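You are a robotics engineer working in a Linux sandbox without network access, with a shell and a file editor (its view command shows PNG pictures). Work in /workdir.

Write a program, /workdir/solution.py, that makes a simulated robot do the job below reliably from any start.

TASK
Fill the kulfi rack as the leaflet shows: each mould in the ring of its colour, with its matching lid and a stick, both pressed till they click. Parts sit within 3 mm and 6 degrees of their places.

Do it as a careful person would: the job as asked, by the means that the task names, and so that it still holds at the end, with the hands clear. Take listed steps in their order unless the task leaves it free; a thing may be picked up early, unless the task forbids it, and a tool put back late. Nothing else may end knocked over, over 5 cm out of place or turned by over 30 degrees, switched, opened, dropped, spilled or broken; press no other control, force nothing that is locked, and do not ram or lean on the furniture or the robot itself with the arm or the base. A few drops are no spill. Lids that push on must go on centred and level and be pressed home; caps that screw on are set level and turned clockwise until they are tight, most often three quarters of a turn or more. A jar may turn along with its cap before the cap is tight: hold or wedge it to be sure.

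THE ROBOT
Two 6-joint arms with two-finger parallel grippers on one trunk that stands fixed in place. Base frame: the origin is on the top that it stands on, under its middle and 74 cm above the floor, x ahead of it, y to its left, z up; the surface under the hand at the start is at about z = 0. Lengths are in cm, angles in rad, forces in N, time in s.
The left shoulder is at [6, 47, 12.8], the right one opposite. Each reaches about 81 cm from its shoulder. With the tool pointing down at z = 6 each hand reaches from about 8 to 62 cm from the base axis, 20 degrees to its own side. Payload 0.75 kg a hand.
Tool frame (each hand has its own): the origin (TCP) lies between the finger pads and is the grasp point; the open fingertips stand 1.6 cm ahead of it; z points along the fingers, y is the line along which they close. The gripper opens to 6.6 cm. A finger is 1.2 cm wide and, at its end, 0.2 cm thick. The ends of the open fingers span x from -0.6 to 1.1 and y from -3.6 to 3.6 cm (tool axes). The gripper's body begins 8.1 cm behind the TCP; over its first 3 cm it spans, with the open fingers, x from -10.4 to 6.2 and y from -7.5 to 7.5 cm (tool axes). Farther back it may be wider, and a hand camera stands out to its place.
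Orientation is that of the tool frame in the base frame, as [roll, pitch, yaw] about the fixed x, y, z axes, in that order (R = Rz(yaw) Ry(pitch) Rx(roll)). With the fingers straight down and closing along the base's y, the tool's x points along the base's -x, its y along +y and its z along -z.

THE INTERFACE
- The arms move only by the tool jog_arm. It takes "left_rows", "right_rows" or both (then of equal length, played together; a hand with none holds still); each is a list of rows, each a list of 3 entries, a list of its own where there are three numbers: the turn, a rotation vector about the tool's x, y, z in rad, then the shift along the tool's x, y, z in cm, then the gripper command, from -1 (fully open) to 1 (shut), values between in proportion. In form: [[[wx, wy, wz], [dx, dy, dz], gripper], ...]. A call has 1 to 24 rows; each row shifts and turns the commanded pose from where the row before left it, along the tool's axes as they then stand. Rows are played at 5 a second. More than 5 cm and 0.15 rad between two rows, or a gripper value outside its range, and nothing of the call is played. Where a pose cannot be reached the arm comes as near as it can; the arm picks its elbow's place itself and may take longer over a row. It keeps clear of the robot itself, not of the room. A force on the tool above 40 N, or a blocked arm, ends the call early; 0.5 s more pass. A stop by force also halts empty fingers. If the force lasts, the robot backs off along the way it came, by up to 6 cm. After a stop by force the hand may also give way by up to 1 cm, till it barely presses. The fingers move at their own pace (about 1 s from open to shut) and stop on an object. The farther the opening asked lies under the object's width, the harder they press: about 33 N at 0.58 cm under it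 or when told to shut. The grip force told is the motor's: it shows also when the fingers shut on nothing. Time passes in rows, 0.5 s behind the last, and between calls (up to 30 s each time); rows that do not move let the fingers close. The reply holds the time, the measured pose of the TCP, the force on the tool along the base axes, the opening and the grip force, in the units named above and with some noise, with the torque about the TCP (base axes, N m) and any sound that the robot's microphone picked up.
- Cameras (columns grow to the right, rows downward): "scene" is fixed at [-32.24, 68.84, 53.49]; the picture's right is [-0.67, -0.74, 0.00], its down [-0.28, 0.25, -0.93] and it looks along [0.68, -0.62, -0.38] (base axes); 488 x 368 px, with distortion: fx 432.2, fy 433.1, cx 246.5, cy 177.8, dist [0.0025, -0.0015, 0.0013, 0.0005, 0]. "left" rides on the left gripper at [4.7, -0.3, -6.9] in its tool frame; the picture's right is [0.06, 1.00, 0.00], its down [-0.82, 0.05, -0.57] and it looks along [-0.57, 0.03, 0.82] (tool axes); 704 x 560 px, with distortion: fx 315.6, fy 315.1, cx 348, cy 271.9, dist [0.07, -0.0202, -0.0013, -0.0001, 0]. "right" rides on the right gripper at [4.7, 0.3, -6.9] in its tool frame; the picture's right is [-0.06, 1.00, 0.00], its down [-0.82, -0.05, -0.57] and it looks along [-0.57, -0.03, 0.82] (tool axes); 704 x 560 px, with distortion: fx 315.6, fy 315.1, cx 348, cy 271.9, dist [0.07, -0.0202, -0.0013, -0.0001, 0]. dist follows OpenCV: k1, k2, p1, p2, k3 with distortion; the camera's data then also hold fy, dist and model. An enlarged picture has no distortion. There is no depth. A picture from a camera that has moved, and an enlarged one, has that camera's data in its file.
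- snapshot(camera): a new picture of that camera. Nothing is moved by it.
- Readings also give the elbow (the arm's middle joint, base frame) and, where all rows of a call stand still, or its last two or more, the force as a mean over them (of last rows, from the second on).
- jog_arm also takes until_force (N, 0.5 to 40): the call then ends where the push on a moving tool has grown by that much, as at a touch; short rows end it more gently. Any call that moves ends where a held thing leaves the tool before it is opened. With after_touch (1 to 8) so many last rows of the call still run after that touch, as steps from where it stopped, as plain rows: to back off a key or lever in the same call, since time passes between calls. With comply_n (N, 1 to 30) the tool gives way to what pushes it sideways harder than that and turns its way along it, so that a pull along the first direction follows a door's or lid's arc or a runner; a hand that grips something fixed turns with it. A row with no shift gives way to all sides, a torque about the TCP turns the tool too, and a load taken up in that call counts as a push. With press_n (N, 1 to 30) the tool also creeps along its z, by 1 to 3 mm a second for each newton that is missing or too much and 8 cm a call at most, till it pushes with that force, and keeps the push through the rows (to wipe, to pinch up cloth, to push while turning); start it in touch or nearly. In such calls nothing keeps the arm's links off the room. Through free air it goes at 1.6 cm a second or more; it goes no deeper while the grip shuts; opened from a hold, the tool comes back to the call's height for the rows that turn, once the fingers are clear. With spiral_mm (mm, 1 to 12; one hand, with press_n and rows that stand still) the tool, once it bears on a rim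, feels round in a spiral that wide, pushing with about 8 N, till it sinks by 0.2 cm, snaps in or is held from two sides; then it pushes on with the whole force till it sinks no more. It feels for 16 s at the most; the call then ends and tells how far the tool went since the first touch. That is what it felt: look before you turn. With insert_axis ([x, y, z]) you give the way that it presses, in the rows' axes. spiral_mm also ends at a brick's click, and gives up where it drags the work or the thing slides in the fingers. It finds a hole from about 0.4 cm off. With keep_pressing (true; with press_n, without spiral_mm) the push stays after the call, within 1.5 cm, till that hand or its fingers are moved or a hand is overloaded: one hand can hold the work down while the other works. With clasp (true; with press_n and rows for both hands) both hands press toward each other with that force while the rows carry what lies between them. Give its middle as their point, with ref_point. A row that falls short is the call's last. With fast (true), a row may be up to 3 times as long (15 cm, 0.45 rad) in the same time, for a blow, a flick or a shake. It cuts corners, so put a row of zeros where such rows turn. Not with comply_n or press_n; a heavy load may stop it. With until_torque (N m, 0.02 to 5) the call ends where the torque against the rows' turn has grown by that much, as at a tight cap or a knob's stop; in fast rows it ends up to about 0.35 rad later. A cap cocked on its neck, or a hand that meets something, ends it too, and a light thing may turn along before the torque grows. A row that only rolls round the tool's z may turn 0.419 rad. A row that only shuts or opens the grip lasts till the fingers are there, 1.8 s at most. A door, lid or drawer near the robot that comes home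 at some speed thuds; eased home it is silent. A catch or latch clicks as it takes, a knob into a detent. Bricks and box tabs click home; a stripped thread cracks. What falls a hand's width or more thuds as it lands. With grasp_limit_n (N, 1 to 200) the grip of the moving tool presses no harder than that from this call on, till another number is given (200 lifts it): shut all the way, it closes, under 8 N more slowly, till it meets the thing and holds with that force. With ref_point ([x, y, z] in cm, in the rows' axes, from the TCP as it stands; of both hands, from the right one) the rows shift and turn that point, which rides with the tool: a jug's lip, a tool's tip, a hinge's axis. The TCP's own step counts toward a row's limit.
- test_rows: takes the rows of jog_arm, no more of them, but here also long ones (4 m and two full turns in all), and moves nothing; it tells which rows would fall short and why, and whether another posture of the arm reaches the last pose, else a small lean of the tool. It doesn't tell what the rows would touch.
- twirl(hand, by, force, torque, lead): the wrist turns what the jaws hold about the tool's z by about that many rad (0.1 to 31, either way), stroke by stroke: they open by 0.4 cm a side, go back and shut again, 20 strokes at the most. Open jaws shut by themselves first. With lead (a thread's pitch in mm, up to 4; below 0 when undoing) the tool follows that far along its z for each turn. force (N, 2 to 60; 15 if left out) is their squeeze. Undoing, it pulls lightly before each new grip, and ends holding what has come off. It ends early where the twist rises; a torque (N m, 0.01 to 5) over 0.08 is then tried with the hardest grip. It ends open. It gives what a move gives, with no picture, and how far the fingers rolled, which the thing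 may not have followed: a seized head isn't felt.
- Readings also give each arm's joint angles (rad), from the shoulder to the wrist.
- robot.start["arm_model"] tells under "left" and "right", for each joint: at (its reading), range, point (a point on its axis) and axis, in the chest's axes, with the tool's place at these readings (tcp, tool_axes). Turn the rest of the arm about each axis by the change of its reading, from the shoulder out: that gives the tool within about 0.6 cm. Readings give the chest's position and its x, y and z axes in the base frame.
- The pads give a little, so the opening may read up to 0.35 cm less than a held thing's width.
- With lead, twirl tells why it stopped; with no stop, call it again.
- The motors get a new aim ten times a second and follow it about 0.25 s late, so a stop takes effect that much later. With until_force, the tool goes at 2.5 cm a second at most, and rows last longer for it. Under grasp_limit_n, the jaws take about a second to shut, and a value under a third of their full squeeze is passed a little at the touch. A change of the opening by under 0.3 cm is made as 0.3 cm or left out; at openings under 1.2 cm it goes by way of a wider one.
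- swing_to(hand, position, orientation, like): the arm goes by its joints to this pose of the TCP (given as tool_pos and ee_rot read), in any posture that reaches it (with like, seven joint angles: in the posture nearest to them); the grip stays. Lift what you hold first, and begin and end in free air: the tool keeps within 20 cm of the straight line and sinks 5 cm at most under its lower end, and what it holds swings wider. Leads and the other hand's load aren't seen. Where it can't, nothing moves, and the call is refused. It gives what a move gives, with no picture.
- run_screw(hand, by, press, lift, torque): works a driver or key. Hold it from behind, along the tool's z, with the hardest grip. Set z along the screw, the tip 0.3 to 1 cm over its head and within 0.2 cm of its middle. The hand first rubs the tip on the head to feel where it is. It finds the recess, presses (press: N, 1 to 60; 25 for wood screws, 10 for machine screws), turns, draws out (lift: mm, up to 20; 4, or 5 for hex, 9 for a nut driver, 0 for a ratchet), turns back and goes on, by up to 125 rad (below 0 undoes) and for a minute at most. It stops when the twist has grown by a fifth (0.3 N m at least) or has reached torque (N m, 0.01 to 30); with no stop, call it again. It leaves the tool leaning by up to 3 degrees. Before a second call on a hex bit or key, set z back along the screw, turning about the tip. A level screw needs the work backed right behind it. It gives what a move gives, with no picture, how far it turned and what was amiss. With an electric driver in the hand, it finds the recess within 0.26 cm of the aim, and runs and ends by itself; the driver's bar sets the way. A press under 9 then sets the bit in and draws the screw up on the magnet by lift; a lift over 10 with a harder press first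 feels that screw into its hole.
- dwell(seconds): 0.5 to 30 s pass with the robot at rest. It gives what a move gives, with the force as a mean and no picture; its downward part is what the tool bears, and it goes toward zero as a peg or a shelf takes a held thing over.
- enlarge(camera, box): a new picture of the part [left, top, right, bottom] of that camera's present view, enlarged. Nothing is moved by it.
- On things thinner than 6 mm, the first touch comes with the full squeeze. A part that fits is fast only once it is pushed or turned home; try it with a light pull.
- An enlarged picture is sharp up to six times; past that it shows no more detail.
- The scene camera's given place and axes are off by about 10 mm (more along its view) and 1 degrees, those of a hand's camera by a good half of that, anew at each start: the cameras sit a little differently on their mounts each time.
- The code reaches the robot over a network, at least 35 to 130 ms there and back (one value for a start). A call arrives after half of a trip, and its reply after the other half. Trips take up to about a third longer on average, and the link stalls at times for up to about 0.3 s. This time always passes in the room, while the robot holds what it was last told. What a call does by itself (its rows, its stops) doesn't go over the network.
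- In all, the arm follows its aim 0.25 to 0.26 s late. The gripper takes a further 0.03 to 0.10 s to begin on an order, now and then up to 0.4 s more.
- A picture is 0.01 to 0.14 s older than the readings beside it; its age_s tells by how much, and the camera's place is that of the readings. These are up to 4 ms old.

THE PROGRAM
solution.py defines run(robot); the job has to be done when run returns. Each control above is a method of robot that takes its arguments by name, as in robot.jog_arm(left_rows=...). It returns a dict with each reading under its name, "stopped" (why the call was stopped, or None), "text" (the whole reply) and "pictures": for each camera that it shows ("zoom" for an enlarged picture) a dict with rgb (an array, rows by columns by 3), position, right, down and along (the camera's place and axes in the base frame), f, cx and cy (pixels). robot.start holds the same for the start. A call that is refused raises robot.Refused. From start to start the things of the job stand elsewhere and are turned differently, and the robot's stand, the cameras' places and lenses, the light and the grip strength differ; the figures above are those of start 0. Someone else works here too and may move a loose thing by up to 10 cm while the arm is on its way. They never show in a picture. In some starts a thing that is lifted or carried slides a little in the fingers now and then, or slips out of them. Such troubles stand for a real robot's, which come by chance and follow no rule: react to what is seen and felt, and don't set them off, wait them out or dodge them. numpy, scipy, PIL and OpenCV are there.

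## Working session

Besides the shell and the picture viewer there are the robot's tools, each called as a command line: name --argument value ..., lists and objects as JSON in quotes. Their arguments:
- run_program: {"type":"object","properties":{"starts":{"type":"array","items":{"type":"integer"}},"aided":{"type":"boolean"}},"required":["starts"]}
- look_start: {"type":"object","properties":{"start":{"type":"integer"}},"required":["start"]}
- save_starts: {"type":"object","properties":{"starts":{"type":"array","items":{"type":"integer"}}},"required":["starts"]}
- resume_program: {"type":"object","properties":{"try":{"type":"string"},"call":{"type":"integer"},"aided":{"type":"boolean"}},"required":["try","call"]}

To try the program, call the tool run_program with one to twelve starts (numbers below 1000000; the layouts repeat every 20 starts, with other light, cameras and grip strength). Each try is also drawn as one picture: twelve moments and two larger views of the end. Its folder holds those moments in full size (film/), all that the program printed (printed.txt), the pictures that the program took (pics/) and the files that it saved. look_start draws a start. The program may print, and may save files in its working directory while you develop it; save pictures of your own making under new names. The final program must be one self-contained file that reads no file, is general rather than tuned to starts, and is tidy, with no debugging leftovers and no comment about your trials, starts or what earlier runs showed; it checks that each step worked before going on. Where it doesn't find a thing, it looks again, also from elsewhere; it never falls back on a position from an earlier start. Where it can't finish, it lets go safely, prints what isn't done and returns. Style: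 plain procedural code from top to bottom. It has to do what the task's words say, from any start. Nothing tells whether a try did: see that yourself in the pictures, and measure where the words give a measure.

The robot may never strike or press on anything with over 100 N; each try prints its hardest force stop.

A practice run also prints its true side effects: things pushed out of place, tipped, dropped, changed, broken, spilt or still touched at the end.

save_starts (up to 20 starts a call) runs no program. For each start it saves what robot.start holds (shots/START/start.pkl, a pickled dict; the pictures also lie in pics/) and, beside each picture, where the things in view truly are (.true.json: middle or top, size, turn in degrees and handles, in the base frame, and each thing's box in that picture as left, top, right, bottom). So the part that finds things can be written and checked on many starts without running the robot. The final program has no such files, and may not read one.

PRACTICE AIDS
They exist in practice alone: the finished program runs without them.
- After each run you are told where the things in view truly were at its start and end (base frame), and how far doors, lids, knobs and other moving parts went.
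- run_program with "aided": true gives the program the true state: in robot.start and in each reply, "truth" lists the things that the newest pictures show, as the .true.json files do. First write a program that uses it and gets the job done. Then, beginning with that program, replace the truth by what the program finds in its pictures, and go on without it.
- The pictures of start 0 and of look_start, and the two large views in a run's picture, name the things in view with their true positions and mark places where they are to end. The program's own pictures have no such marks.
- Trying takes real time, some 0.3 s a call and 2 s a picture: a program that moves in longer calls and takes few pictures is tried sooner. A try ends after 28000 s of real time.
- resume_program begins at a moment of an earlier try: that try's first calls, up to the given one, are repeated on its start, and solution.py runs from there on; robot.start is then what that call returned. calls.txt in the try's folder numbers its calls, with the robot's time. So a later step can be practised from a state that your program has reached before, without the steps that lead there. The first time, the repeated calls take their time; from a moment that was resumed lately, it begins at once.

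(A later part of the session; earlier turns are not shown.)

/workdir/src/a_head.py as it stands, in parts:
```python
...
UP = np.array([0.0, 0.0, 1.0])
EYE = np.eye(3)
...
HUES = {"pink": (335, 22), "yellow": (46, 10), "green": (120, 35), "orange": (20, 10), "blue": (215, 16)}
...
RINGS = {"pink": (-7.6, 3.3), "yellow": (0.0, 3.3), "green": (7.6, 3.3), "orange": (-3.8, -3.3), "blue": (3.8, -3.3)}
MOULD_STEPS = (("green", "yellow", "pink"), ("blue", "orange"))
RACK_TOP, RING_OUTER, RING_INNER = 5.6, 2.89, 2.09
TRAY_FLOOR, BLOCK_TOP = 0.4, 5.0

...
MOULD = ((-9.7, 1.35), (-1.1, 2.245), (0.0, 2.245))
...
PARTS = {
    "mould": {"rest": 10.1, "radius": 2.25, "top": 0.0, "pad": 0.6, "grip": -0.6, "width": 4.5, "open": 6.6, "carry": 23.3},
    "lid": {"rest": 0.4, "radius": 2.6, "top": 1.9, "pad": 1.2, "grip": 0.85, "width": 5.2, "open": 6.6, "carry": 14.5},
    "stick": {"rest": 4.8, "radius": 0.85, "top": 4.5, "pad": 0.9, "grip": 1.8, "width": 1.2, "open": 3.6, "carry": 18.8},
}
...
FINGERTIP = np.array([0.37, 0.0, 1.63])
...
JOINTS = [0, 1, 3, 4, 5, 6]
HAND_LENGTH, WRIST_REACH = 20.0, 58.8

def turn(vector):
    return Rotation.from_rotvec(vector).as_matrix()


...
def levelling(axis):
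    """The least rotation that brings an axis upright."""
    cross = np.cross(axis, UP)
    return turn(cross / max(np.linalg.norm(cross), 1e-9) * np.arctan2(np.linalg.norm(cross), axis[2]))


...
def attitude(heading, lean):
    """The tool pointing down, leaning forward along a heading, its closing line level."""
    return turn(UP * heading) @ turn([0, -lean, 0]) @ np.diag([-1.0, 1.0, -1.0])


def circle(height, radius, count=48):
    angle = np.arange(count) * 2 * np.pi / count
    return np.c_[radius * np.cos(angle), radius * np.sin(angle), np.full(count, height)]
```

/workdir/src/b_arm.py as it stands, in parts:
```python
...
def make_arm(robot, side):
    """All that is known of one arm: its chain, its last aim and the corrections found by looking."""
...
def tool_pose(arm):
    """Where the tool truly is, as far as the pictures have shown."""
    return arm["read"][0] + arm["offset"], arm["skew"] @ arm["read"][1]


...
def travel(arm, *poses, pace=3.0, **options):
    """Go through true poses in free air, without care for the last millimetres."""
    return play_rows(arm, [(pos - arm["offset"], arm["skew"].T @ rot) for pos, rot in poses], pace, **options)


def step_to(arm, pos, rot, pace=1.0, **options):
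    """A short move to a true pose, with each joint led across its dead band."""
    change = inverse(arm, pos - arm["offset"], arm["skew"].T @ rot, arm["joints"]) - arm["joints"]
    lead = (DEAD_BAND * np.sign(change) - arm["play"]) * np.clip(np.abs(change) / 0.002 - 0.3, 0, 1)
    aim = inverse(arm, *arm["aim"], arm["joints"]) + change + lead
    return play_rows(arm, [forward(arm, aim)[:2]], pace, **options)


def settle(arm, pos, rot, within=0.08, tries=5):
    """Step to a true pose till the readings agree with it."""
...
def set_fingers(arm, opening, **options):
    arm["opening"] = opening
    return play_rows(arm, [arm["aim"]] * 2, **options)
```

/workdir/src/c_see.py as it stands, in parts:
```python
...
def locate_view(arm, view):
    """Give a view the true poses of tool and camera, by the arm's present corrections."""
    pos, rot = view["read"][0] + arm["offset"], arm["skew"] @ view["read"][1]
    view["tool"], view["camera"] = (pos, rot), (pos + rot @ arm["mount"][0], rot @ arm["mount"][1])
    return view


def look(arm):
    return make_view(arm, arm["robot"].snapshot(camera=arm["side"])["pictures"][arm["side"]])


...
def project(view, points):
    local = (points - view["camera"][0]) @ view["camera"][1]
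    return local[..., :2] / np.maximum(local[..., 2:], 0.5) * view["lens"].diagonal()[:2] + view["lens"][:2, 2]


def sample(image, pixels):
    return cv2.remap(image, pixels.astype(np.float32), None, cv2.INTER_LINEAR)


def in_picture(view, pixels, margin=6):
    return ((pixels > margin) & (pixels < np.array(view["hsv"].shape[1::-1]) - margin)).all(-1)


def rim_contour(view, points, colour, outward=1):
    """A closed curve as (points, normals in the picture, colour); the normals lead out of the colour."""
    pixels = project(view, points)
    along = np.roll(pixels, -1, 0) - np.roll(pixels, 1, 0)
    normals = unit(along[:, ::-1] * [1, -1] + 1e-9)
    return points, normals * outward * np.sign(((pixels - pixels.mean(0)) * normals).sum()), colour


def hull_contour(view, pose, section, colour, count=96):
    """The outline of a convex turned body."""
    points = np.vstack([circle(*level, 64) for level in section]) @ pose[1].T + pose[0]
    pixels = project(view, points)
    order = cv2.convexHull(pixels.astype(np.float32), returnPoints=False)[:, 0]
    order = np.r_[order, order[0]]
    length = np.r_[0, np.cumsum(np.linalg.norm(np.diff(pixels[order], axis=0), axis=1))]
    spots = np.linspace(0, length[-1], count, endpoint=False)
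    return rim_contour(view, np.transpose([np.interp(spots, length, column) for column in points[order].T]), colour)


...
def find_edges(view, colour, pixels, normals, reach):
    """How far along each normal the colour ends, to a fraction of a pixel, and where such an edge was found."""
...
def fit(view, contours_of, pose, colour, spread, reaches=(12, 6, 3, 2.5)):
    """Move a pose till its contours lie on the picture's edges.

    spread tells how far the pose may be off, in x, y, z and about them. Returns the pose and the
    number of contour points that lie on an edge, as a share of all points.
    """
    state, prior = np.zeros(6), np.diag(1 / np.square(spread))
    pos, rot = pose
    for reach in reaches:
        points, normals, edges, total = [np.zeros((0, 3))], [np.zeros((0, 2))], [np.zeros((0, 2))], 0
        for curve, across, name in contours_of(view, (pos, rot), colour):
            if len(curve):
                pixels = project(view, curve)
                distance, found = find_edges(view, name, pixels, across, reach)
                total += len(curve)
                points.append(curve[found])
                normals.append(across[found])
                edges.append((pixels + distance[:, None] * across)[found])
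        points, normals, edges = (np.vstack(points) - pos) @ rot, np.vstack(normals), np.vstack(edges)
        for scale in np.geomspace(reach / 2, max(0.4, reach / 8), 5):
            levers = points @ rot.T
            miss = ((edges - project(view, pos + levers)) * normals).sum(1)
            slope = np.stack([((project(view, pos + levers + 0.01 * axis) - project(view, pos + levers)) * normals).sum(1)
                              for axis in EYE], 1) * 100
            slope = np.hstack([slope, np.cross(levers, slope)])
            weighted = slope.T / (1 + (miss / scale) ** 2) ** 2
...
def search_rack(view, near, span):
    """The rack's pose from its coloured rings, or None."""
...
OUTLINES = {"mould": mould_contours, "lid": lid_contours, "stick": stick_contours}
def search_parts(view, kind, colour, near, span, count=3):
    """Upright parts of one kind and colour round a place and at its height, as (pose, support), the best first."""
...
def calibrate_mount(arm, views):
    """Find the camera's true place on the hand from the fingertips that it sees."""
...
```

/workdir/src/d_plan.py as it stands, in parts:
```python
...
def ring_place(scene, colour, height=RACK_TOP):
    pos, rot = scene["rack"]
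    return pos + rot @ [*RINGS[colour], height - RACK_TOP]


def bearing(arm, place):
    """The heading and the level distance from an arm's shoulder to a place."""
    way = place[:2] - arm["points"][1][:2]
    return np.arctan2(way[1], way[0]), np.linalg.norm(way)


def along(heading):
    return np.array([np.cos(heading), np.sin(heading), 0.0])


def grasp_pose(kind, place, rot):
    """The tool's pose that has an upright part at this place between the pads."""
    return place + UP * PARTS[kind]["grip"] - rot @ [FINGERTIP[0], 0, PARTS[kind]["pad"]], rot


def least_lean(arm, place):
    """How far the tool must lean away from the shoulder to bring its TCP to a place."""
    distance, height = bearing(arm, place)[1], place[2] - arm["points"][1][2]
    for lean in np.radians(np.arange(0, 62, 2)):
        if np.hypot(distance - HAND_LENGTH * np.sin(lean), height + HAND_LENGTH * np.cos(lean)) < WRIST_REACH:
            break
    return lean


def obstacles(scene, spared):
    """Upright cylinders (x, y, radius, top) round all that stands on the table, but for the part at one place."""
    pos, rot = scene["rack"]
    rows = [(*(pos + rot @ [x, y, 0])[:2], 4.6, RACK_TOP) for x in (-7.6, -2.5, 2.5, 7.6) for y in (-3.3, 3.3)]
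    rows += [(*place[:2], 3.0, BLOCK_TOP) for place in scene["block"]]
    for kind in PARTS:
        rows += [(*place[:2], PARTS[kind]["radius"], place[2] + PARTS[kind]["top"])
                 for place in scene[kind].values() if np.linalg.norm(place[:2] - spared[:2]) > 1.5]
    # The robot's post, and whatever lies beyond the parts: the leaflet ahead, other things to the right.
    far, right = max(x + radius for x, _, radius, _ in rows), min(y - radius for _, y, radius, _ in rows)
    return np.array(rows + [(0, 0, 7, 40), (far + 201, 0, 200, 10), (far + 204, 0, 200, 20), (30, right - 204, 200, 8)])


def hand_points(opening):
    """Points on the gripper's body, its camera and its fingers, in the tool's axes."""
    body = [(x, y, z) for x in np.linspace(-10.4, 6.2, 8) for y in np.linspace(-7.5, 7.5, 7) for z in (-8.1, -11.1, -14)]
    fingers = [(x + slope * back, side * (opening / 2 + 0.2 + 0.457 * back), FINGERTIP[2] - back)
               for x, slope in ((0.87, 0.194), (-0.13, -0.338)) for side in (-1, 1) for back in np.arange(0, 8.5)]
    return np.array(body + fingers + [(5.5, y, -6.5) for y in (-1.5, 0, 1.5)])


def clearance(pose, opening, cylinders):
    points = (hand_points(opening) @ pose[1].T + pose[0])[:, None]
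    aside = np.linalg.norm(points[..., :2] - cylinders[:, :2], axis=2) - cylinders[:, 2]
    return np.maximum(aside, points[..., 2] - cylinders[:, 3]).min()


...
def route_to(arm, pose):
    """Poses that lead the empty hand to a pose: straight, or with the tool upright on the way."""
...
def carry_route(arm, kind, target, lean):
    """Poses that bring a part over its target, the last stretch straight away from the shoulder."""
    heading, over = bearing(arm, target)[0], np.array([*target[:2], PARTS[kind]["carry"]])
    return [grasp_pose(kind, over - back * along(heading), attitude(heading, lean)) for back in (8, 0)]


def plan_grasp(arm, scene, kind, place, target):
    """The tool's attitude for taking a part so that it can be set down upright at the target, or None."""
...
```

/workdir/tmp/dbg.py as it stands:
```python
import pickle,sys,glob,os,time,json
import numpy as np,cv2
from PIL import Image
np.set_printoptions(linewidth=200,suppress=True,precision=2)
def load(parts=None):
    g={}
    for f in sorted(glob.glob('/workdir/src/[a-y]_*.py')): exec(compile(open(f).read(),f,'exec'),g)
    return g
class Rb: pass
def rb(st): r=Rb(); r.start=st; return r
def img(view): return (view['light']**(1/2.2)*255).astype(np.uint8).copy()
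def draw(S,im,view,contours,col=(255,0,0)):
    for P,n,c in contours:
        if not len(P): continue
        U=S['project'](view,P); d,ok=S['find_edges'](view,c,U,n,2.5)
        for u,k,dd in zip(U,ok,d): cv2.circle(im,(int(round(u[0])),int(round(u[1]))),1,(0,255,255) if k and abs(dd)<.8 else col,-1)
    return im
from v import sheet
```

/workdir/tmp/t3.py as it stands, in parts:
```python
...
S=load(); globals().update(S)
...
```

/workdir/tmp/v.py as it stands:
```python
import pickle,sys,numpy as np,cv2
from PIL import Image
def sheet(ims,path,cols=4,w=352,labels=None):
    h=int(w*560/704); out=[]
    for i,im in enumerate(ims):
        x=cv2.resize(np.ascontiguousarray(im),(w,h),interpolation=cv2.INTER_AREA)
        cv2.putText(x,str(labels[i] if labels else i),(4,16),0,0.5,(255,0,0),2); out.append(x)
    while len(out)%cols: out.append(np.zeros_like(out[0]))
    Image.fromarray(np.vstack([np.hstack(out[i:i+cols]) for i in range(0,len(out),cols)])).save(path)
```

```bash
cd /workdir; python3 - <<'E'
s=open('src/d_plan.py').read()
s=s.replace("[(0, 0, 7, 40), (far + 201, 0, 200, 10), (far + 204, 0, 200, 20), (30, right - 204, 200, 8)]","[(0, 0, 5, 40), (30, right - 204, 200, 8)] + [(far + 199 + top / 2, 0, 200, top) for top in (5, 10, 15, 20, 27)]")
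s=s.replace('''    body = [(x, y, z) for x in np.linspace(-10.4, 6.2, 8) for y in np.linspace(-7.5, 7.5, 7) for z in (-8.1, -11.1, -14)]
''','''    body = [(x, y, z) for x in np.linspace(-10.4, 6.2, 8) for y in np.linspace(-7.5, 7.5, 7) for z in (-8.1, -11.1, -14)
            if x > -4 or abs(y) < 3]
''')
s=s.replace("< WRIST_REACH:","< WRIST_REACH + 1.2 * lean:")
open('src/d_plan.py','w').write(s)
s=open('src/a_head.py').read()
s=s.replace("20.0, 58.8","20.0, 58.5").replace('"carry": 14.5','"carry": 14.0').replace('"carry": 18.8','"carry": 18.6')
open('src/a_head.py','w').write(s)

s=open('src/c_see.py').read()
s=s.replace('''    view["tool"], view["camera"] = (pos, rot), (pos + rot @ arm["mount"][0], rot @ arm["mount"][1])
    return view
''','''    view["tool"], view["camera"] = (pos, rot), (pos + rot @ arm["mount"][0], rot @ arm["mount"][1])
    view["hidden"] = np.zeros(view["hsv"].shape[:2], np.uint8)
    return view
''')
s=s.replace('''    return make_view(arm, arm["robot"].snapshot(camera=arm["side"])["pictures"][arm["side"]])
''','''    return without_fingers(make_view(arm, arm["robot"].snapshot(camera=arm["side"])["pictures"][arm["side"]]))
''')
s=s.replace('''def rim_contour(''','''def without(view, *bodies):
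    """A copy of a view in which all that lies behind these convex bodies, each given by points, is disregarded."""
    hidden = view["hidden"].copy()
    for points in bodies:
        corners = cv2.convexHull(np.clip(project(view, points), -4000, 4000).round().astype(np.int32))
        cv2.fillConvexPoly(hidden, corners, 1)
        cv2.polylines(hidden, [corners], True, 1, 9)
    return {**view, "hidden": hidden}


def finger_points(opening, side):
    """Points on the edges of one finger, in the tool's axes."""
    return np.array([(x + slope * back, side * (opening / 2 + depth * (0.2 + 0.457 * back)), FINGERTIP[2] - back)
                     for x, slope in ((0.874, 0.194), (-0.13, -0.338)) for depth in (0, 1) for back in np.arange(0, 8.5)])


def without_fingers(view):
    pos, rot = view["tool"]
    return without(view, *[finger_points(view["width"], side) @ rot.T + pos for side in (-1, 1)])


def visible(view, pixels):
    return in_picture(view, pixels) & (sample(view["hidden"], np.atleast_2d(pixels.reshape(-1, *pixels.shape[-2:]))).reshape(pixels.shape[:-1]) == 0)


def body_points(pose, section, count=64):
    return np.vstack([circle(*level, count) for level in section]) @ pose[1].T + pose[0]


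def rim_contour(''')
s=s.replace("    points = np.vstack([circle(*level, 64) for level in section]) @ pose[1].T + pose[0]\n    pixels = project(view, points)\n    order","    points = body_points(pose, section)\n    pixels = project(view, points)\n    order")
s=s.replace('''    return in_picture(view, pixels) & (sample(view["hidden"], np.atleast_2d(pixels.reshape(-1, *pixels.shape[-2:]))).reshape(pixels.shape[:-1]) == 0)
''','''    return in_picture(view, pixels) & (sample(view["hidden"], pixels[None])[0] == 0)
''')
s=s.replace('''                distance, found = find_edges(view, name, pixels, across, reach)
                total += len(curve)
''','''                distance, found = find_edges(view, name, pixels, across, reach)
                shown = visible(view, pixels)
                total += np.count_nonzero(shown) + 0.2 * np.count_nonzero(~shown)
                found &= shown
''')
s=s.replace("number of contour points that lie on an edge, as a share of all points.","share of the contour points that lie on an edge; points out of sight count little.")
open('src/c_see.py','w').write(s)
s=open('src/d_plan.py').read()
a=s.index("    fingers = [(x + slope"); b=s.index("def clearance")
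s=s[:a]+'''    return np.vstack([body, finger_points(opening, -1), finger_points(opening, 1), [(5.5, y, -6.5) for y in (-1.5, 0, 1.5)]])


'''+s[b:]
open('src/d_plan.py','w').write(s)
E
cat > src/e_survey.py <<'E'

# ---------------------------------------------------------------- finding things

def rise(arm, height):
    """Lift the TCP to a height, drawing it toward the shoulder as far as the reach asks."""
    pos, rot = tool_pose(arm)
    if pos[2] < height - 1:
        top = np.array([*pos[:2], height])
        wrist = top - HAND_LENGTH * rot[:, 2]
        heading, distance = bearing(arm, wrist)
        excess = distance - np.sqrt(WRIST_REACH ** 2 - (wrist[2] - arm["points"][1][2]) ** 2)
        travel(arm, (top - along(heading) * max(0, excess), rot))


def go_to(arm, pose):
    """Bring the empty hand to a pose, over the tops of all things."""
    rise(arm, SAFE_HEIGHT)
    travel(arm, *route_to(arm, pose), pace=4.0)


def park(arm):
    go_to(arm, (np.array([24.0, np.sign(arm["points"][1][1]) * 42, 25.0]), attitude(0, 0)))


def look_from(arm, x, y, height, heading):
    """A picture with the tool upright, from this place or from as near to it as the arm reaches."""
    pos = np.array([x, y, height], float)
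    way, distance = bearing(arm, pos)
    reach = np.sqrt(WRIST_REACH ** 2 - (height + HAND_LENGTH - arm["points"][1][2]) ** 2)
    go_to(arm, (pos - along(way) * max(0, distance - reach), attitude(heading, 0)))
    arm["robot"].dwell(seconds=0.5)
    return look(arm)


def find_rack(arm):
    """Look over the middle of the table, from several places if need be; returns the rack's pose."""
    for x, y in ((32, 6), (20, 4), (44, 6), (32, -8), (32, 20)):
        heading = bearing(arm, np.array([x, y]))[0]
        view = look_from(arm, *([x, y] - 11 * along(heading)[:2]), 25, heading)
        if arm["mount"] is arm["mount_given"]:
            calibrate_mount(arm, [view])
        rack = search_rack(without_fingers(locate_view(arm, view)), (x, y), 16)
        if rack is not None:
            return rack
    raise RuntimeError("the rack was not found")


def calibrate(arm):
    """Find how the tool truly stands against its readings, from three pictures of the empty rack; returns the rack's pose."""
    for _ in range(3):
        centre = find_rack(arm)[0]
        heading, distance = bearing(arm, centre)
        views = []
        for back, aside in ((0, -8), (0, 8), (9, 0)):
            spot = centre - along(heading) * (max(7, distance - 50) + back) + along(heading + np.pi / 2) * aside
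            views.append(look_from(arm, *spot[:2], 21, heading - aside / 30))
        calibrate_mount(arm, views)
        racks = [search_rack(without_fingers(locate_view(arm, view)), centre, 3) for view in views]
        if any(rack is None for rack in racks):
            continue
        seen = np.array([(view["tool"][0] - pos) @ rot for view, (pos, rot) in zip(views, racks)])
        read = np.array([view["read"][0] for view in views])
        moments = (seen - seen.mean(0)).T @ (read - read.mean(0))
        facing = turn(UP * np.arctan2(moments[0, 1] - moments[1, 0], moments[0, 0] + moments[1, 1]))
        centres = read - seen @ facing.T
        if np.abs(centres - centres.mean(0)).max() < 0.6:
            skews = [facing @ rot.T @ view["tool"][1] @ view["read"][1].T for view, (_, rot) in zip(views, racks)]
            arm["skew"] = Rotation.from_matrix(skews).mean().as_matrix()
            arm["offset"] = UP * (RACK_TOP - centres[:, 2].mean())
            return centres.mean(0) + arm["offset"], facing
    raise RuntimeError("the rack was not seen well enough")


def in_rack(scene, place):
    local = (place - scene["rack"][0]) @ scene["rack"][1]
    return abs(local[0]) < 12 and abs(local[1]) < 7.5


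def survey(arm, scene, kind, wanted):
    """Find the waiting parts of one kind: moulds and lids of the wanted colours, or the wanted number of sticks."""
    sign = np.sign(arm["points"][1][1])
    middle, height = (34, 27) if kind == "mould" else (-18, 22)
    found = {}
    for x, y in [(x, y) for y in (middle, middle - 14 * sign, middle + 14 * sign) for x in (21, 34, 45)]:
        view, near = look_from(arm, x, y, height, 0), np.array([x + 5, y, PARTS[kind]["rest"]])
        for colour, count in [("white", 8)] if kind == "stick" else [(colour, 3) for colour in wanted]:
            for (place, _), support in search_parts(view, kind, colour, near, 18, count):
                key = colour
                if kind == "stick":
                    key = next((key for key in found if np.linalg.norm(found[key][1] - place) < 2.2), len(found))
                if support > found.get(key, [0.5])[0] and not in_rack(scene, place):
                    found[key] = (support, np.array([*place[:2], PARTS[kind]["rest"]]))
        if sum(support > 0.6 for support, _ in found.values()) >= len(wanted):
            break
    if kind == "stick":
        found = dict(zip(wanted, sorted(found.values(), key=lambda item: -item[0])))
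    scene[kind].update({key: place for key, (_, place) in found.items()})
    if len(found) < len(wanted):
        raise RuntimeError(f"not every {kind} was found")
E
cat > src/f_steps.py <<'E'

# ---------------------------------------------------------------- taking and placing

def raised(pose, height):
    return pose[0] + UP * height, pose[1]


def held_pose(tool, hold):
    """A held part's pose, from the tool's pose and the part's pose in the tool's axes."""
    return tool[0] + tool[1] @ hold[0], tool[1] @ hold[1]


def hold_of(tool, part):
    return tool[1].T @ (part[0] - tool[0]), tool[1].T @ part[1]


def spot_part(view, kind, colour, place, span):
    """The pose of a standing part near where it was last seen, or None."""
    found = search_parts(view, kind, colour, place, span, 2)
    if not found:
        return None
    return fit(view, OUTLINES[kind], found[0][0], colour, [0.5, 0.5, 0.5, 0.02, 0.02, 1e-4], (6, 3, 2.5))[0]


def spot_held(view, kind, colour, hold):
    """The held part's pose in the tool's axes, sought round the last one, or None."""
    pos, rot = held_pose(view["tool"], hold)
    best = (None, 0.4)
    for shift, tilt in [(0, 0), (-0.4, 0), (0.4, 0), (0, 0.15), (0, -0.15), (-0.9, 0)]:
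        guess = (pos + UP * shift, turn(view["tool"][1][:, 1] * tilt) @ rot)
        best = max(best, fit(view, OUTLINES[kind], guess, colour, [0.5, 0.5, 0.5, 0.1, 0.1, 0.1], (24, 12, 6, 3, 2.5)), key=lambda item: item[1])
        if best[1] > 0.65:
            break
    return best[0] and hold_of(view["tool"], best[0])


def take(arm, scene, kind, key, target):
    """Grip a waiting part and lift it; returns its pose in the tool's axes and the tool's lean, or None."""
    part, colour, place = PARTS[kind], "white" if kind == "stick" else key, scene[kind][key]
    plan = plan_grasp(arm, scene, kind, place, target)
    if plan is None:
        raise RuntimeError(f"there is no room to take the {colour} {kind}")
    rot, lean = plan
    arm["opening"] = part["open"]
    go_to(arm, grasp_pose(kind, np.array([*place[:2], max(part["carry"], 19)]), rot))
    step_to(arm, *raised(grasp_pose(kind, place, rot), 4.0), pace=2.5)
    for height, span in ((1.5, 2.0), (0.0, 1.0), (0.0, 1.0)):
        seen = spot_part(look(arm), kind, colour, place, span)
        if seen is None:
            return None
        place = seen[0]
        settle(arm, *raised(grasp_pose(kind, place, rot), height), within=0.15 if height else 0.1)
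    hold = hold_of(tool_pose(arm), seen)
    set_fingers(arm, 0.0)
    if abs(arm["width"] - part["width"]) < 0.45:
        lift = part["carry"] - place[2]
        step_to(arm, *raised(tool_pose(arm), min(lift, 5.5)), pace=1.5)
        travel(arm, raised(grasp_pose(kind, place, rot), lift))
        hold = spot_held(look(arm), kind, colour, hold)
        if hold:
            return hold, lean
    set_fingers(arm, part["open"])
    return None


def bring(arm, hold, goal, height, within=0.08):
    """Move the held part onto the axis of a goal pose, at a height over it."""
    pos, rot = tool_pose(arm)
    axis = (rot @ hold[1])[:, 2]
    rot = levelling(goal[1][:, 2]).T @ levelling(axis) @ rot
    return settle(arm, goal[0] + goal[1][:, 2] * height - rot @ hold[0], rot, within)


def seated_bodies(scene):
    return [body_points((ring_place(scene, colour, SEAT), EYE), MOULD, 16) for colour in scene["seated"]]


def spot_rack(view, scene, *bodies):
    """The rack's pose near where it was last seen, or None."""
    view = without(view, *seated_bodies(scene), *bodies)
    pose, support = fit(view, rack_contours, scene["rack"], None, [0.7, 0.7, 0.5, 0.02, 0.02, 0.04], (20, 12, 6, 3, 2.5))
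    return pose if support > 0.3 else None


def place_mould(arm, scene, colour):
    taken = take(arm, scene, "mould", colour, ring_place(scene, colour))
    if taken is None:
        return False
    hold, lean = taken
    travel(arm, *carry_route(arm, "mould", ring_place(scene, colour), lean))
    for height in (6.5, 3.0, 0.8):
        view = look(arm)
        hold = spot_held(view, "mould", colour, hold)
        rack = spot_rack(view, scene, body_points(held_pose(view["tool"], hold), MOULD))
        if rack is not None:
            scene["rack"] = rack
        goal = (ring_place(scene, colour, SEAT), scene["rack"][1])
        bring(arm, hold, goal, height, 0.12)
    step_to(arm, *raised(tool_pose(arm), -0.6))
    step_to(arm, *raised(tool_pose(arm), -0.4))
    look(arm)
    set_fingers(arm, 5.4)
    step_to(arm, *raised(tool_pose(arm), 4))
    view = look(arm)
    seen = spot_part(view, "mould", colour, goal[0], 1.0)
    scene["seated"].append(colour)
    rack = spot_rack(view, scene)
    print(colour, None if seen is None or rack is None else (seen[0] - rack[0]) @ rack[1] - [*RINGS[colour], 0])
    scene["mould"][colour] = goal[0]
    return True


def farthest_first(arm, scene, colours):
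    return sorted(colours, key=lambda colour: -bearing(arm, ring_place(scene, colour))[1])


def run(robot):
    left, right = make_arm(robot, "left"), make_arm(robot, "right")
    scene = {"mould": {}, "lid": {}, "stick": {}, "seated": []}
    park(left)
    scene["rack"] = calibrate(right)
    survey(right, scene, "lid", HUES)
    survey(right, scene, "stick", range(5))
    scene["block"] = list(scene["stick"].values())
    park(right)
    scene["rack"] = calibrate(left)
    survey(left, scene, "mould", HUES)
    checkpoint("surveyed", left, right, scene)
    for group in MOULD_STEPS:
        for colour in farthest_first(left, scene, group):
            place_mould(left, scene, colour)
    park(left)
    checkpoint("moulds", left, right, scene)
E
sed -i 's/^TRAY_FLOOR, BLOCK_TOP = 0.4, 5.0/SEAT, BLOCK_TOP, SAFE_HEIGHT = 10.0, 5.0, 20.0/' src/a_head.py
cat > src/z_dev.py <<'E'

# ---- dev hooks
import pickle, traceback, time, base64, sys
np.set_printoptions(linewidth=200, suppress=True, precision=2)
LOG = {"calls": [], "views": {}, "fits": [], "marks": {}, "n": 0}
class Proxy:
    def __init__(s, robot): s.r = robot; s.start = robot.start; s.Refused = robot.Refused
    def __getattr__(s, name):
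        def call(**k):
            reply = getattr(s.r, name)(**k); LOG["n"] += 1
            f = sys._getframe(1); where = []
            while f and len(where) < 7: where.append(f"{f.f_code.co_name}:{f.f_lineno}"); f = f.f_back
            LOG["calls"].append((LOG["n"], name, k, {a: b for a, b in reply.items() if a != "pictures"}, where))
            if reply.get("stopped"): print("STOP", LOG["n"], reply["stopped"], where[1:5])
            return reply
        return call
_make_view, _fit, _run = make_view, fit, run
def make_view(arm, picture):
    view = _make_view(arm, picture); view["id"] = LOG["n"]
    LOG["views"][LOG["n"]] = dict(side=arm["side"], pic={k: v for k, v in picture.items() if k != "rgb"}, width=arm["width"], read=view["read"], mount_given=arm["mount_given"])
    return view
def fit(view, contours_of, pose, colour, spread, reaches=(12, 6, 3, 2.5)):
    out = _fit(view, contours_of, pose, colour, spread, reaches)
    LOG["fits"].append(dict(id=view["id"], what=contours_of.__name__, start=pose, colour=colour, spread=spread, reaches=reaches, pose=out[0], support=out[1],
                            tool=view["tool"], camera=view["camera"], hidden=cv2.imencode(".png", view["hidden"])[1].tobytes(), by=sys._getframe(1).f_code.co_name))
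    return out
def checkpoint(name, left, right, scene):
    LOG["marks"][name] = pickle.dumps((LOG["n"], [{k: v for k, v in a.items() if k != "robot"} for a in (left, right)], scene))
    print("mark", name, LOG["n"])
def run(robot):
    robot = Proxy(robot); t0 = time.process_time()
    try:
        if "STATE" in globals():
            LOG["n"], (left, right), scene = pickle.loads(base64.b64decode(STATE))
            left["robot"] = right["robot"] = robot
            resume(left, right, scene)
        else:
            _run(robot)
    except Exception:
        print(traceback.format_exc()[-900:])
    print("cpu", round(time.process_time() - t0), "calls", LOG["n"])
    pickle.dump(LOG, open("log.pkl", "wb"))
E
cat > tmp/build.py <<'E'
import sys,glob,pickle,base64
# build.py [dev|final] [run mark resume_file]
mode=sys.argv[1]
s='\n'.join(open(f).read().rstrip('\n')+'\n' for f in sorted(glob.glob('/workdir/src/[a-y]_*.py')))
if mode=='dev':
    s+=open('/workdir/src/z_dev.py').read()
    if len(sys.argv)>2:
        m=pickle.load(open(f'/workdir/runs/{sys.argv[2]}/log.pkl','rb'))['marks'][sys.argv[3]]
        print('resume at call',pickle.loads(m)[0])
        s+=f'\nSTATE={base64.b64encode(m)!r}\n'+open(sys.argv[4]).read()
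else:
    s=''.join(l for l in s.splitlines(True) if 'checkpoint(' not in l)
compile(s,'solution.py','exec'); open('/workdir/solution.py','w').write(s)
E
cat >> tmp/dbg.py <<'E'
def getlog(run): 
    d=glob.glob(f'/workdir/runs/{run}*')[0]; L=pickle.load(open(d+'/log.pkl','rb')); L['dir']=d; return L
def getview(S,L,f):
    i=f['id'] if isinstance(f,dict) else f; v=L['views'][i]
    pic=dict(v['pic']); pic['rgb']=np.array(Image.open(f"{L['dir']}/pics/{i+L.get('shift',0):03d}_{v['side']}.png").convert('RGB'))
    arm=dict(mount_given=v['mount_given'],mount=v['mount_given'],width=v['width'],offset=np.zeros(3),skew=np.eye(3))
    view=S['make_view'](arm,pic)
    if isinstance(f,dict): view.update(tool=f['tool'],camera=f['camera'],hidden=cv2.imdecode(np.frombuffer(f['hidden'],np.uint8),0))
    return view
def show(S,L,ids,path='/workdir/tmp/a.png',cols=4,w=450,verbose=True,minsup=0.25):
    ims=[]
    for i in ids:
        fs=[f for f in L['fits'] if f['id']==i]; im=img(getview(S,L,i))
        for f in fs:
            if verbose: print(i,f['by'],f['what'][:5],f['colour'],f['pose'][0],np.degrees(f['pose'][1][:2,2]),round(f['support'],2))
            if f['support']<minsup: continue
            v=getview(S,L,f)
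            for P,n,c in S[f['what']](v,f['pose'],f['colour']):
                if len(P): k=S['visible'](v,S['project'](v,P)); draw(S,im,v,[(P[k],n[k],c)])
        ims.append(im)
    sheet(ims,path,cols=cols,w=w,labels=list(ids))
E
python3 tmp/t3.py | grep -E "NONE|!|/-[0-9.]+ " ; python3 tmp/build.py dev
```

```text
   lp:NONE lo:36/3/0.8/0.9 ly:30/-9/2.4/1.0 lb:16/61/2.2/1.1 lg:12/-89/2.3/0.8 
   sg:36/58/0.7/2.4 sy:28/49/0.7/2.5 sp:20/43/0.7/-0.1 sb:18/37/0.7/2.7 so:8/33/0.8/2.9 1
```

run_program --starts '[1]'

```text
start 1: the program ran to its end; ended at 122 s after 121 calls; force stops 0; side effects: kulfi mould yellow is still touched; picture: runs/008_start1/film.png
truly, at the start (base frame, cm): kulfi rack middle [38.3, 6.9, 2.8], turned -17.0 degrees; pink kulfi mould middle [25.3, 30.7, 5.3], turned -91.0 degrees; yellow kulfi mould middle [38.6, 40.9, 5.3], turned -91.0 degrees; green kulfi mould middle [42.3, 30.3, 5.3], turned -91.0 degrees; orange kulfi mould middle [33.8, 30.5, 5.3], turned -91.0 degrees; blue kulfi mould middle [29.6, 41.1, 5.3], turned -91.0 degrees; pink mould lid middle [38.8, -16.2, 1.2], turned -94.0 degrees; kulfi stick middle [24.3, -22.2, 4.9], turned -94.0 degrees; yellow mould lid middle [25.9, -9.0, 1.2], turned -94.0 degrees; kulfi stick middle [29.1, -22.5, 4.9], turned -94.0 degrees; green mould lid middle [29.8, -15.6, 1.2], turned -94.0 degrees; kulfi stick middle [33.9, -22.8, 4.9], turned -94.0 degrees; orange mould lid middle [43.5, -10.0, 1.2], turned -94.0 degrees; kulfi stick middle [38.6, -23.1, 4.9], turned -94.0 degrees; blue mould lid middle [34.7, -9.5, 1.2], turned -94.0 degrees; kulfi stick middle [43.4, -23.4, 4.9], turned -94.0 degrees
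truly, at the end (base frame, cm): kulfi rack middle [38.3, 6.9, 2.8], turned -17.0 degrees; pink kulfi mould middle [25.3, 30.7, 5.3], turned -91.0 degrees; yellow kulfi mould middle [39.4, 10.1, 8.3], turned -129.0 degrees; green kulfi mould middle [46.6, 7.8, 5.8], turned -110.0 degrees; orange kulfi mould middle [33.8, 30.5, 5.3], turned -91.0 degrees; blue kulfi mould middle [29.6, 41.1, 5.3], turned -91.0 degrees; pink mould lid middle [38.8, -16.2, 1.2], turned -94.0 degrees; kulfi stick middle [24.3, -22.2, 4.9], turned -94.0 degrees; yellow mould lid middle [25.9, -9.0, 1.2], turned -94.0 degrees; kulfi stick middle [29.1, -22.5, 4.9], turned -94.0 degrees; green mould lid middle [29.8, -15.6, 1.2], turned -94.0 degrees; kulfi stick middle [33.9, -22.8, 4.9], turned -94.0 degrees; orange mould lid middle [43.5, -10.0, 1.2], turned -94.0 degrees; kulfi stick middle [38.6, -23.1, 4.9], turned -94.0 degrees; blue mould lid middle [34.7, -9.5, 1.2], turned -94.0 degrees; kulfi stick middle [43.4, -23.4, 4.9], turned -94.0 degrees
mark surveyed 56
green None
Traceback (most recent call last):
  File "solution.py", line 850, in run
    _run(robot)
    ~~~~^^^^^^^
  File "solution.py", line 810, in run
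    place_mould(left, scene, colour)
    ~~~~~~~~~~~^^^^^^^^^^^^^^^^^^^^^
  File "solution.py", line 773, in place_mould
    rack = spot_rack(view, scene, body_points(held_pose(view["tool"], hold), MOULD))
                                              ~~~~~~~~~^^^^^^^^^^^^^^^^^^^^
  File "solution.py", line 689, in held_pose
    return tool[0] + tool[1] @ hold[0], tool[1] @ hold[1]
                               ~~~~^^^
TypeError: 'NoneType' object is not subscriptable

cpu 10 calls 121
```

```bash
cd /workdir; cat > tmp/s.py <<'E'
import sys; sys.path.insert(0,'/workdir/tmp')
from dbg import *
S=load(); L=getlog(sys.argv[1]); a,b=int(sys.argv[2]),int(sys.argv[3]); ids=[i for i in L['views'] if a<=i<=b]
cols=int(sys.argv[4]) if len(sys.argv)>4 else 4
show(S,L,ids,cols=cols,w=1800//cols if cols>2 else 704,verbose=len(sys.argv)<=5)
E
cat > tmp/c.py <<'E'
import sys; sys.path.insert(0,'/workdir/tmp')
from dbg import *
L=getlog(sys.argv[1]); a,b=int(sys.argv[2]),int(sys.argv[3])
for n,name,k,r,w in L['calls']:
    if a<=n<=b:
        h='left' if 'left_rows' in k else 'right' if 'right_rows' in k else (sys.argv[4] if len(sys.argv)>4 else 'left')
        if name=='snapshot': print(n,'snap',k['camera']); continue
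        extra={x:y for x,y in r.items() if not x.startswith(('left_','right_','chest','text','t','stopped')) }
        print(n,name[:3],h[0],r['t'],np.array(r[h+'_tool_pos']),np.array(r[h+'_force']).round(0),r[h+'_gripper_width'],r['stopped'] or '',extra or '',[x.split(':')[0] for x in w[1:4]])
E
python3 tmp/s.py 008 57 130; python3 tmp/c.py 008 57 100
```

```text
59 search_parts mould green [42.2  30.15 10.04] [0.06 0.46] 0.51
59 spot_part mould green [42.21 30.16 10.05] [0.6  0.72] 0.59
57 jog l 63.8 [41.71 30.48 23.25] [-6.  3. -3.] 6.6  {"left joints allow a turn about the tool's z of": [3.142, -2.967]} ['travel', 'go_to', 'take']
58 jog l 65.2 [42.53 29.77 14.17] [ 1. -0.  3.] 6.6  {"left joints allow a turn about the tool's z of": [3.142, -2.967]} ['step_to', 'take', 'place_mould']
59 snap left
60 jog l 66.4 [42.32 30.05 11.29] [1. 0. 3.] 6.6  {"left joints allow a turn about the tool's z of": [3.142, -2.967]} ['step_to', 'settle', 'take']
61 jog l 67.4 [42.34 30.18 11.31] [ 0. -1. -3.] 6.6  {"left joints allow a turn about the tool's z of": [3.142, -2.967]} ['step_to', 'settle', 'take']
62 jog l 68.1 [42.36 30.12 11.36] [ 2. -2. -3.] 6.6  {"left joints allow a turn about the tool's z of": [3.142, -2.967]} ['step_to', 'settle', 'take']
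63 snap left
64 jog l 69.4 [42.32 30.11 10.33] [ 1. -1.  3.] 6.6  {"left joints allow a turn about the tool's z of": [3.142, -2.967]} ['step_to', 'settle', 'take']
65 jog l 70.1 [42.34 30.12 10.07] [-6.  3. -2.] 6.6  {"left joints allow a turn about the tool's z of": [3.142, -2.967]} ['step_to', 'settle', 'take']
66 snap left
67 jog l 71.0 [42.44 30.06 10.04] [-6.  2. -1.] 6.6  {"left joints allow a turn about the tool's z of": [3.142, -2.967]} ['step_to', 'settle', 'take']
68 jog l 72.8 [42.45 30.09 10.04] [-6.  3.  0.] 4.38  {"left joints allow a turn about the tool's z of": [3.142, -2.967]} ['set_fingers', 'take', 'place_mould']
69 jog l 74.4 [42.36 30.18 15.29] [ 1. -1. -6.] 4.38  {"left joints allow a turn about the tool's z of": [3.142, -2.967]} ['step_to', 'take', 'place_mould']
70 jog l 75.5 [42.38 30.16 22.53] [ 0. -1. -4.] 4.38  {"left joints allow a turn about the tool's z of": [3.142, -2.967]} ['travel', 'take', 'place_mould']
71 snap left
72 jog l 78.0 [46.54  8.17 23.18] [-8.  9. -6.] 4.38  {"left joints allow a turn about the tool's z of": [3.142, -2.967]} ['travel', 'place_mould', 'run']
73 snap left
74 jog l 80.0 [46.58  7.01 16.52] [ 9. -9.  1.] 4.38  {"left joints allow a turn about the tool's z of": [3.142, -2.793]} ['step_to', 'settle', 'bring']
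75 jog l 80.7 [46.34  7.24 16.31] [ 10. -11.   1.] 4.38  {"left joints allow a turn about the tool's z of": [3.142, -2.793]} ['step_to', 'settle', 'bring']
76 jog l 81.5 [46.31  7.43 16.6 ] [ 5. -6. -2.] 4.38  {"left joints allow a turn about the tool's z of": [3.142, -2.967]} ['step_to', 'settle', 'bring']
77 snap left
78 jog l 83.2 [46.35  7.57 14.01] [ 1. -1.  2.] 4.38  {"left joints allow a turn about the tool's z of": [3.142, -2.967]} ['step_to', 'settle', 'bring']
79 jog l 84.0 [46.43  7.72 13.1 ] [ 2. -0.  3.] 4.38  {"left joints allow a turn about the tool's z of": [3.142, -2.967]} ['step_to', 'settle', 'bring']
80 jog l 84.7 [46.39  7.75 12.52] [-8.  7. -3.] 4.38  {"left joints allow a turn about the tool's z of": [3.142, -2.967]} ['step_to', 'settle', 'bring']
81 jog l 85.7 [46.49  7.62 12.8 ] [-4.  3. -4.] 4.38  {"left joints allow a turn about the tool's z of": [3.142, -2.967]} ['step_to', 'settle', 'bring']
82 jog l 86.5 [46.5   7.61 12.88] [-2.  1. -6.] 4.38  {"left joints allow a turn about the tool's z of": [3.142, -2.967]} ['step_to', 'settle', 'bring']
83 snap left
84 jog l 88.0 [46.52  7.53 11.11] [ 2. -1.  3.] 4.38  {"left joints allow a turn about the tool's z of": [3.142, -2.967]} ['step_to', 'settle', 'bring']
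85 jog l 88.8 [46.53  7.68 10.67] [-8.  7. -3.] 4.38  {"left joints allow a turn about the tool's z of": [3.142, -2.967]} ['step_to', 'settle', 'bring']
86 jog l 89.7 [46.68  7.53 10.5 ] [-0. -0. 10.] 4.38  {"left joints allow a turn about the tool's z of": [3.142, -2.967]} ['step_to', 'place_mould', 'run']
87 jog l 90.5 [46.69  7.51 10.5 ] [-2.  2. 15.] 4.38  {"left joints allow a turn about the tool's z of": [3.142, -2.967]} ['step_to', 'place_mould', 'run']
88 snap left
89 jog l 91.7 [46.69  7.52  9.7 ] [ 1. -1.  2.] 5.38  {"left joints allow a turn about the tool's z of": [3.142, -2.967]} ['set_fingers', 'place_mould', 'run']
90 jog l 93.2 [46.61  7.7  12.44] [ 1. -2. -4.] 5.38  {"left joints allow a turn about the tool's z of": [3.142, -2.967]} ['step_to', 'place_mould', 'run']
91 snap left
92 jog l 94.6 [46.57  7.73 19.41] [-5.  5. -5.] 6.58  {"left joints allow a turn about the tool's z of": [3.142, -2.967]} ['travel', 'rise', 'go_to']
93 jog l 96.9 [38.75 40.48 22.87] [ 7. -2.  2.] 6.58  {"left joints allow a turn about the tool's z of": [2.967, -2.967]} ['travel', 'go_to', 'take']
94 jog l 98.3 [38.71 40.53 14.59] [ 1. -0.  3.] 6.58  {"left joints allow a turn about the tool's z of": [2.967, -2.967]} ['step_to', 'take', 'place_mould']
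95 snap left
96 jog l 99.8 [38.81 40.98 11.43] [ 1. -1.  3.] 6.58  {"left joints allow a turn about the tool's z of": [2.967, -2.967]} ['step_to', 'settle', 'take']
97 jog l 100.5 [38.94 40.93 11.27] [-5.  2. -1.] 6.58  {"left joints allow a turn about the tool's z of": [2.967, -2.967]} ['step_to', 'settle', 'take']
98 jog l 101.3 [38.96 40.67 11.31] [ 0. -1. -4.] 6.58  {"left joints allow a turn about the tool's z of": [2.967, -2.967]} ['step_to', 'settle', 'take']
99 snap left
100 jog l 102.5 [38.77 40.67  9.96] [ 2. -1.  3.] 6.58  {"left joints allow a turn about the tool's z of": [2.967, -2.967]} ['step_to', 'settle', 'take']Traceback (most recent call last):
  File "/workdir/tmp/s.py", line 5, in <module>
    show(S,L,ids,cols=cols,w=1800//cols if cols>2 else 704,verbose=len(sys.argv)<=5)
    ~~~~^^^^^^^^^^^^^^^^^^^^^^^^^^^^^^^^^^^^^^^^^^^^^^^^^^^^^^^^^^^^^^^^^^^^^^^^^^^^
  File "/workdir/tmp/dbg.py", line 31, in show
    fs=[f for f in L['fits'] if f['id']==i]; im=img(getview(S,L,i))
                                                    ~~~~~~~^^^^^^^
  File "/workdir/tmp/dbg.py", line 23, in getview
    pic=dict(v['pic']); pic['rgb']=np.array(Image.open(f"{L['dir']}/pics/{i+L.get('shift',0):03d}_{v['side']}.png").convert('RGB'))
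                                            ~~~~~~~~~~^^^^^^^^^^^^^^^^^^^^^^^^^^^^^^^^^^^^^^^^^^^^^^^^^^^^^^^^^^^^^
    fp = builtins.open(filename, "rb")
FileNotFoundError: [Errno 2] No such file or directory: '/workdir/runs/008_start1/pics/063_left.png'
```

View /workdir/tmp/a.png

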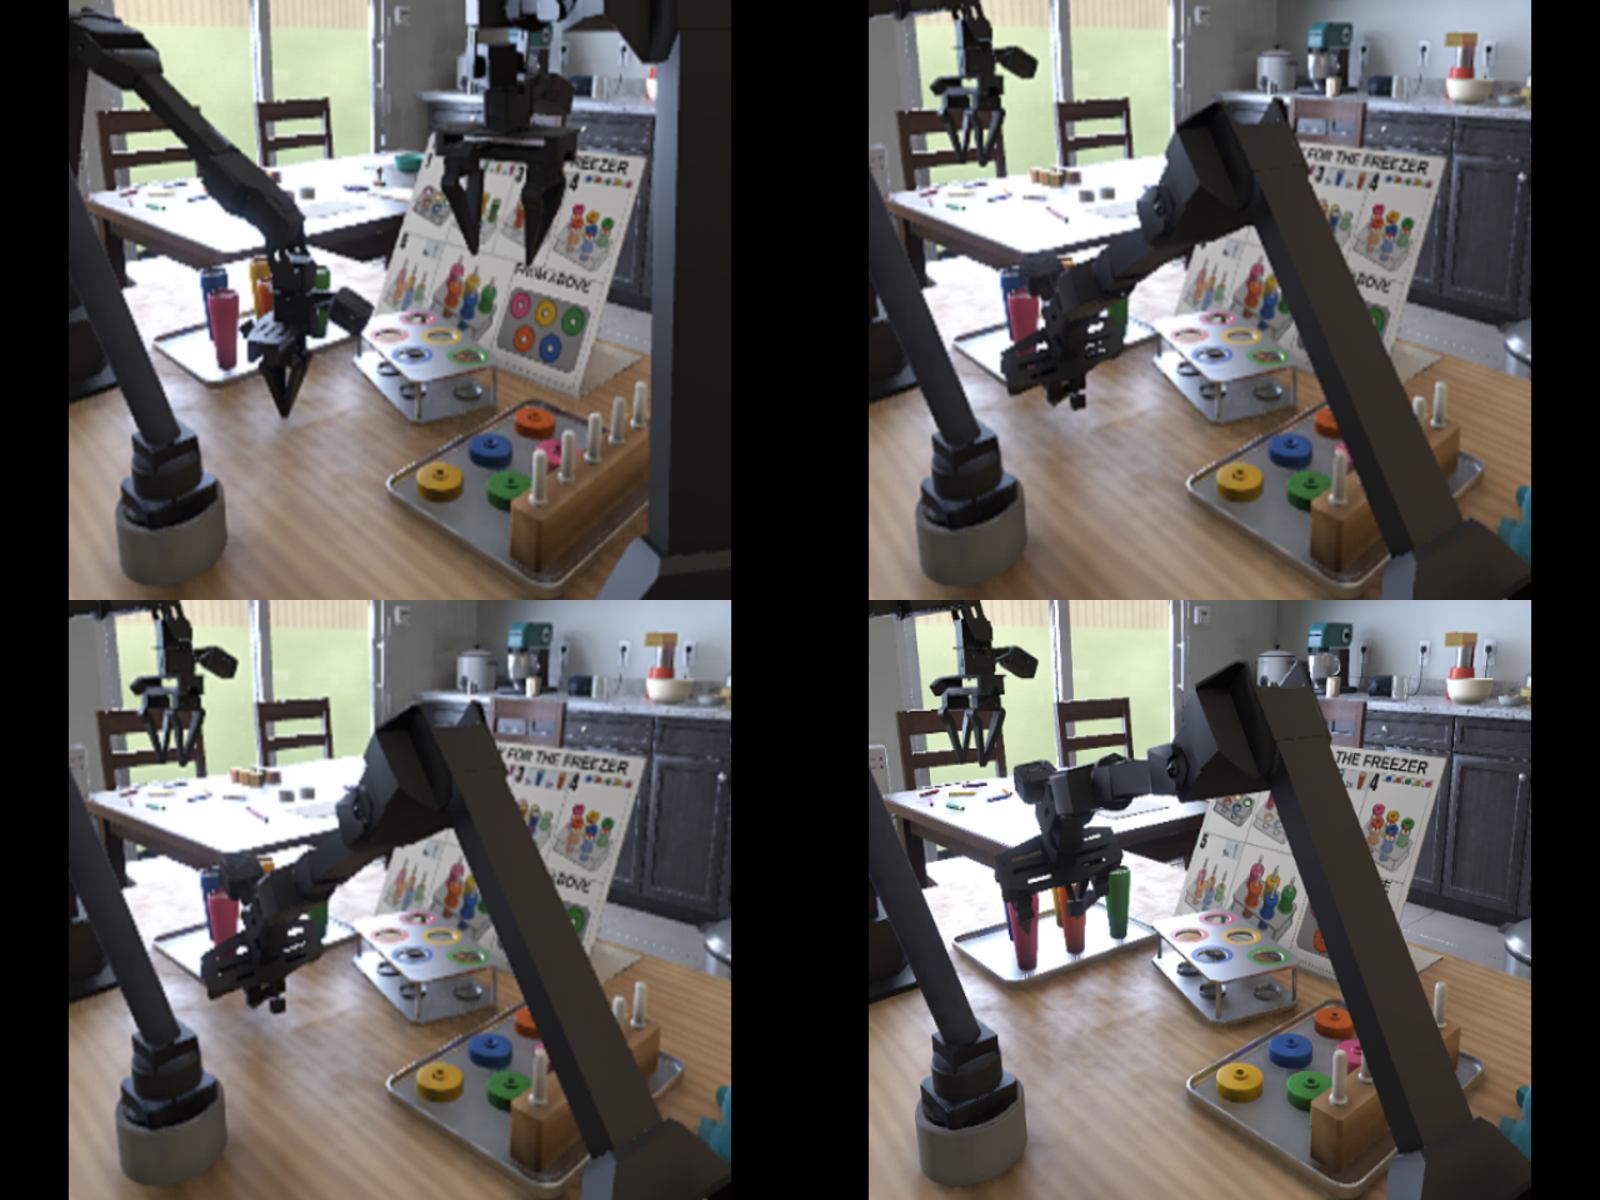

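```bash
cd /workdir; ls runs/008_start1/pics | grep png | tr '\n' ' '; du -sh runs/008_start1; df -h /workdir | tail -1; python3 -c "
import pickle
L=pickle.load(open('runs/008_start1/log.pkl','rb')); print(list(L['views']))"
```

```text
000_left.png 000_right.png 000_scene.png 005_right.png 008_right.png 012_right.png 015_right.png 019_right.png 022_right.png 026_right.png 029_right.png 033_right.png 036_right.png 041_left.png 045_left.png 048_left.png 052_left.png 055_left.png 059_left.png 062_left.png 066_left.png 070_left.png 074_left.png 077_left.png 084_left.png 086_left.png 091_left.png 098_left.png 103_left.png 107_left.png 112_left.png 116_left.png 123_left.png 131_left.png 134_left.png 137_left.png 142_left.png 27M	runs/008_start1
/dev/vda        252G  1.7G   80G   3% /
[4, 7, 10, 13, 16, 19, 22, 25, 28, 31, 35, 38, 41, 44, 47, 50, 53, 56, 59, 63, 66, 71, 73, 77, 83, 88, 91, 95, 99, 105, 112, 114, 117, 121]
```

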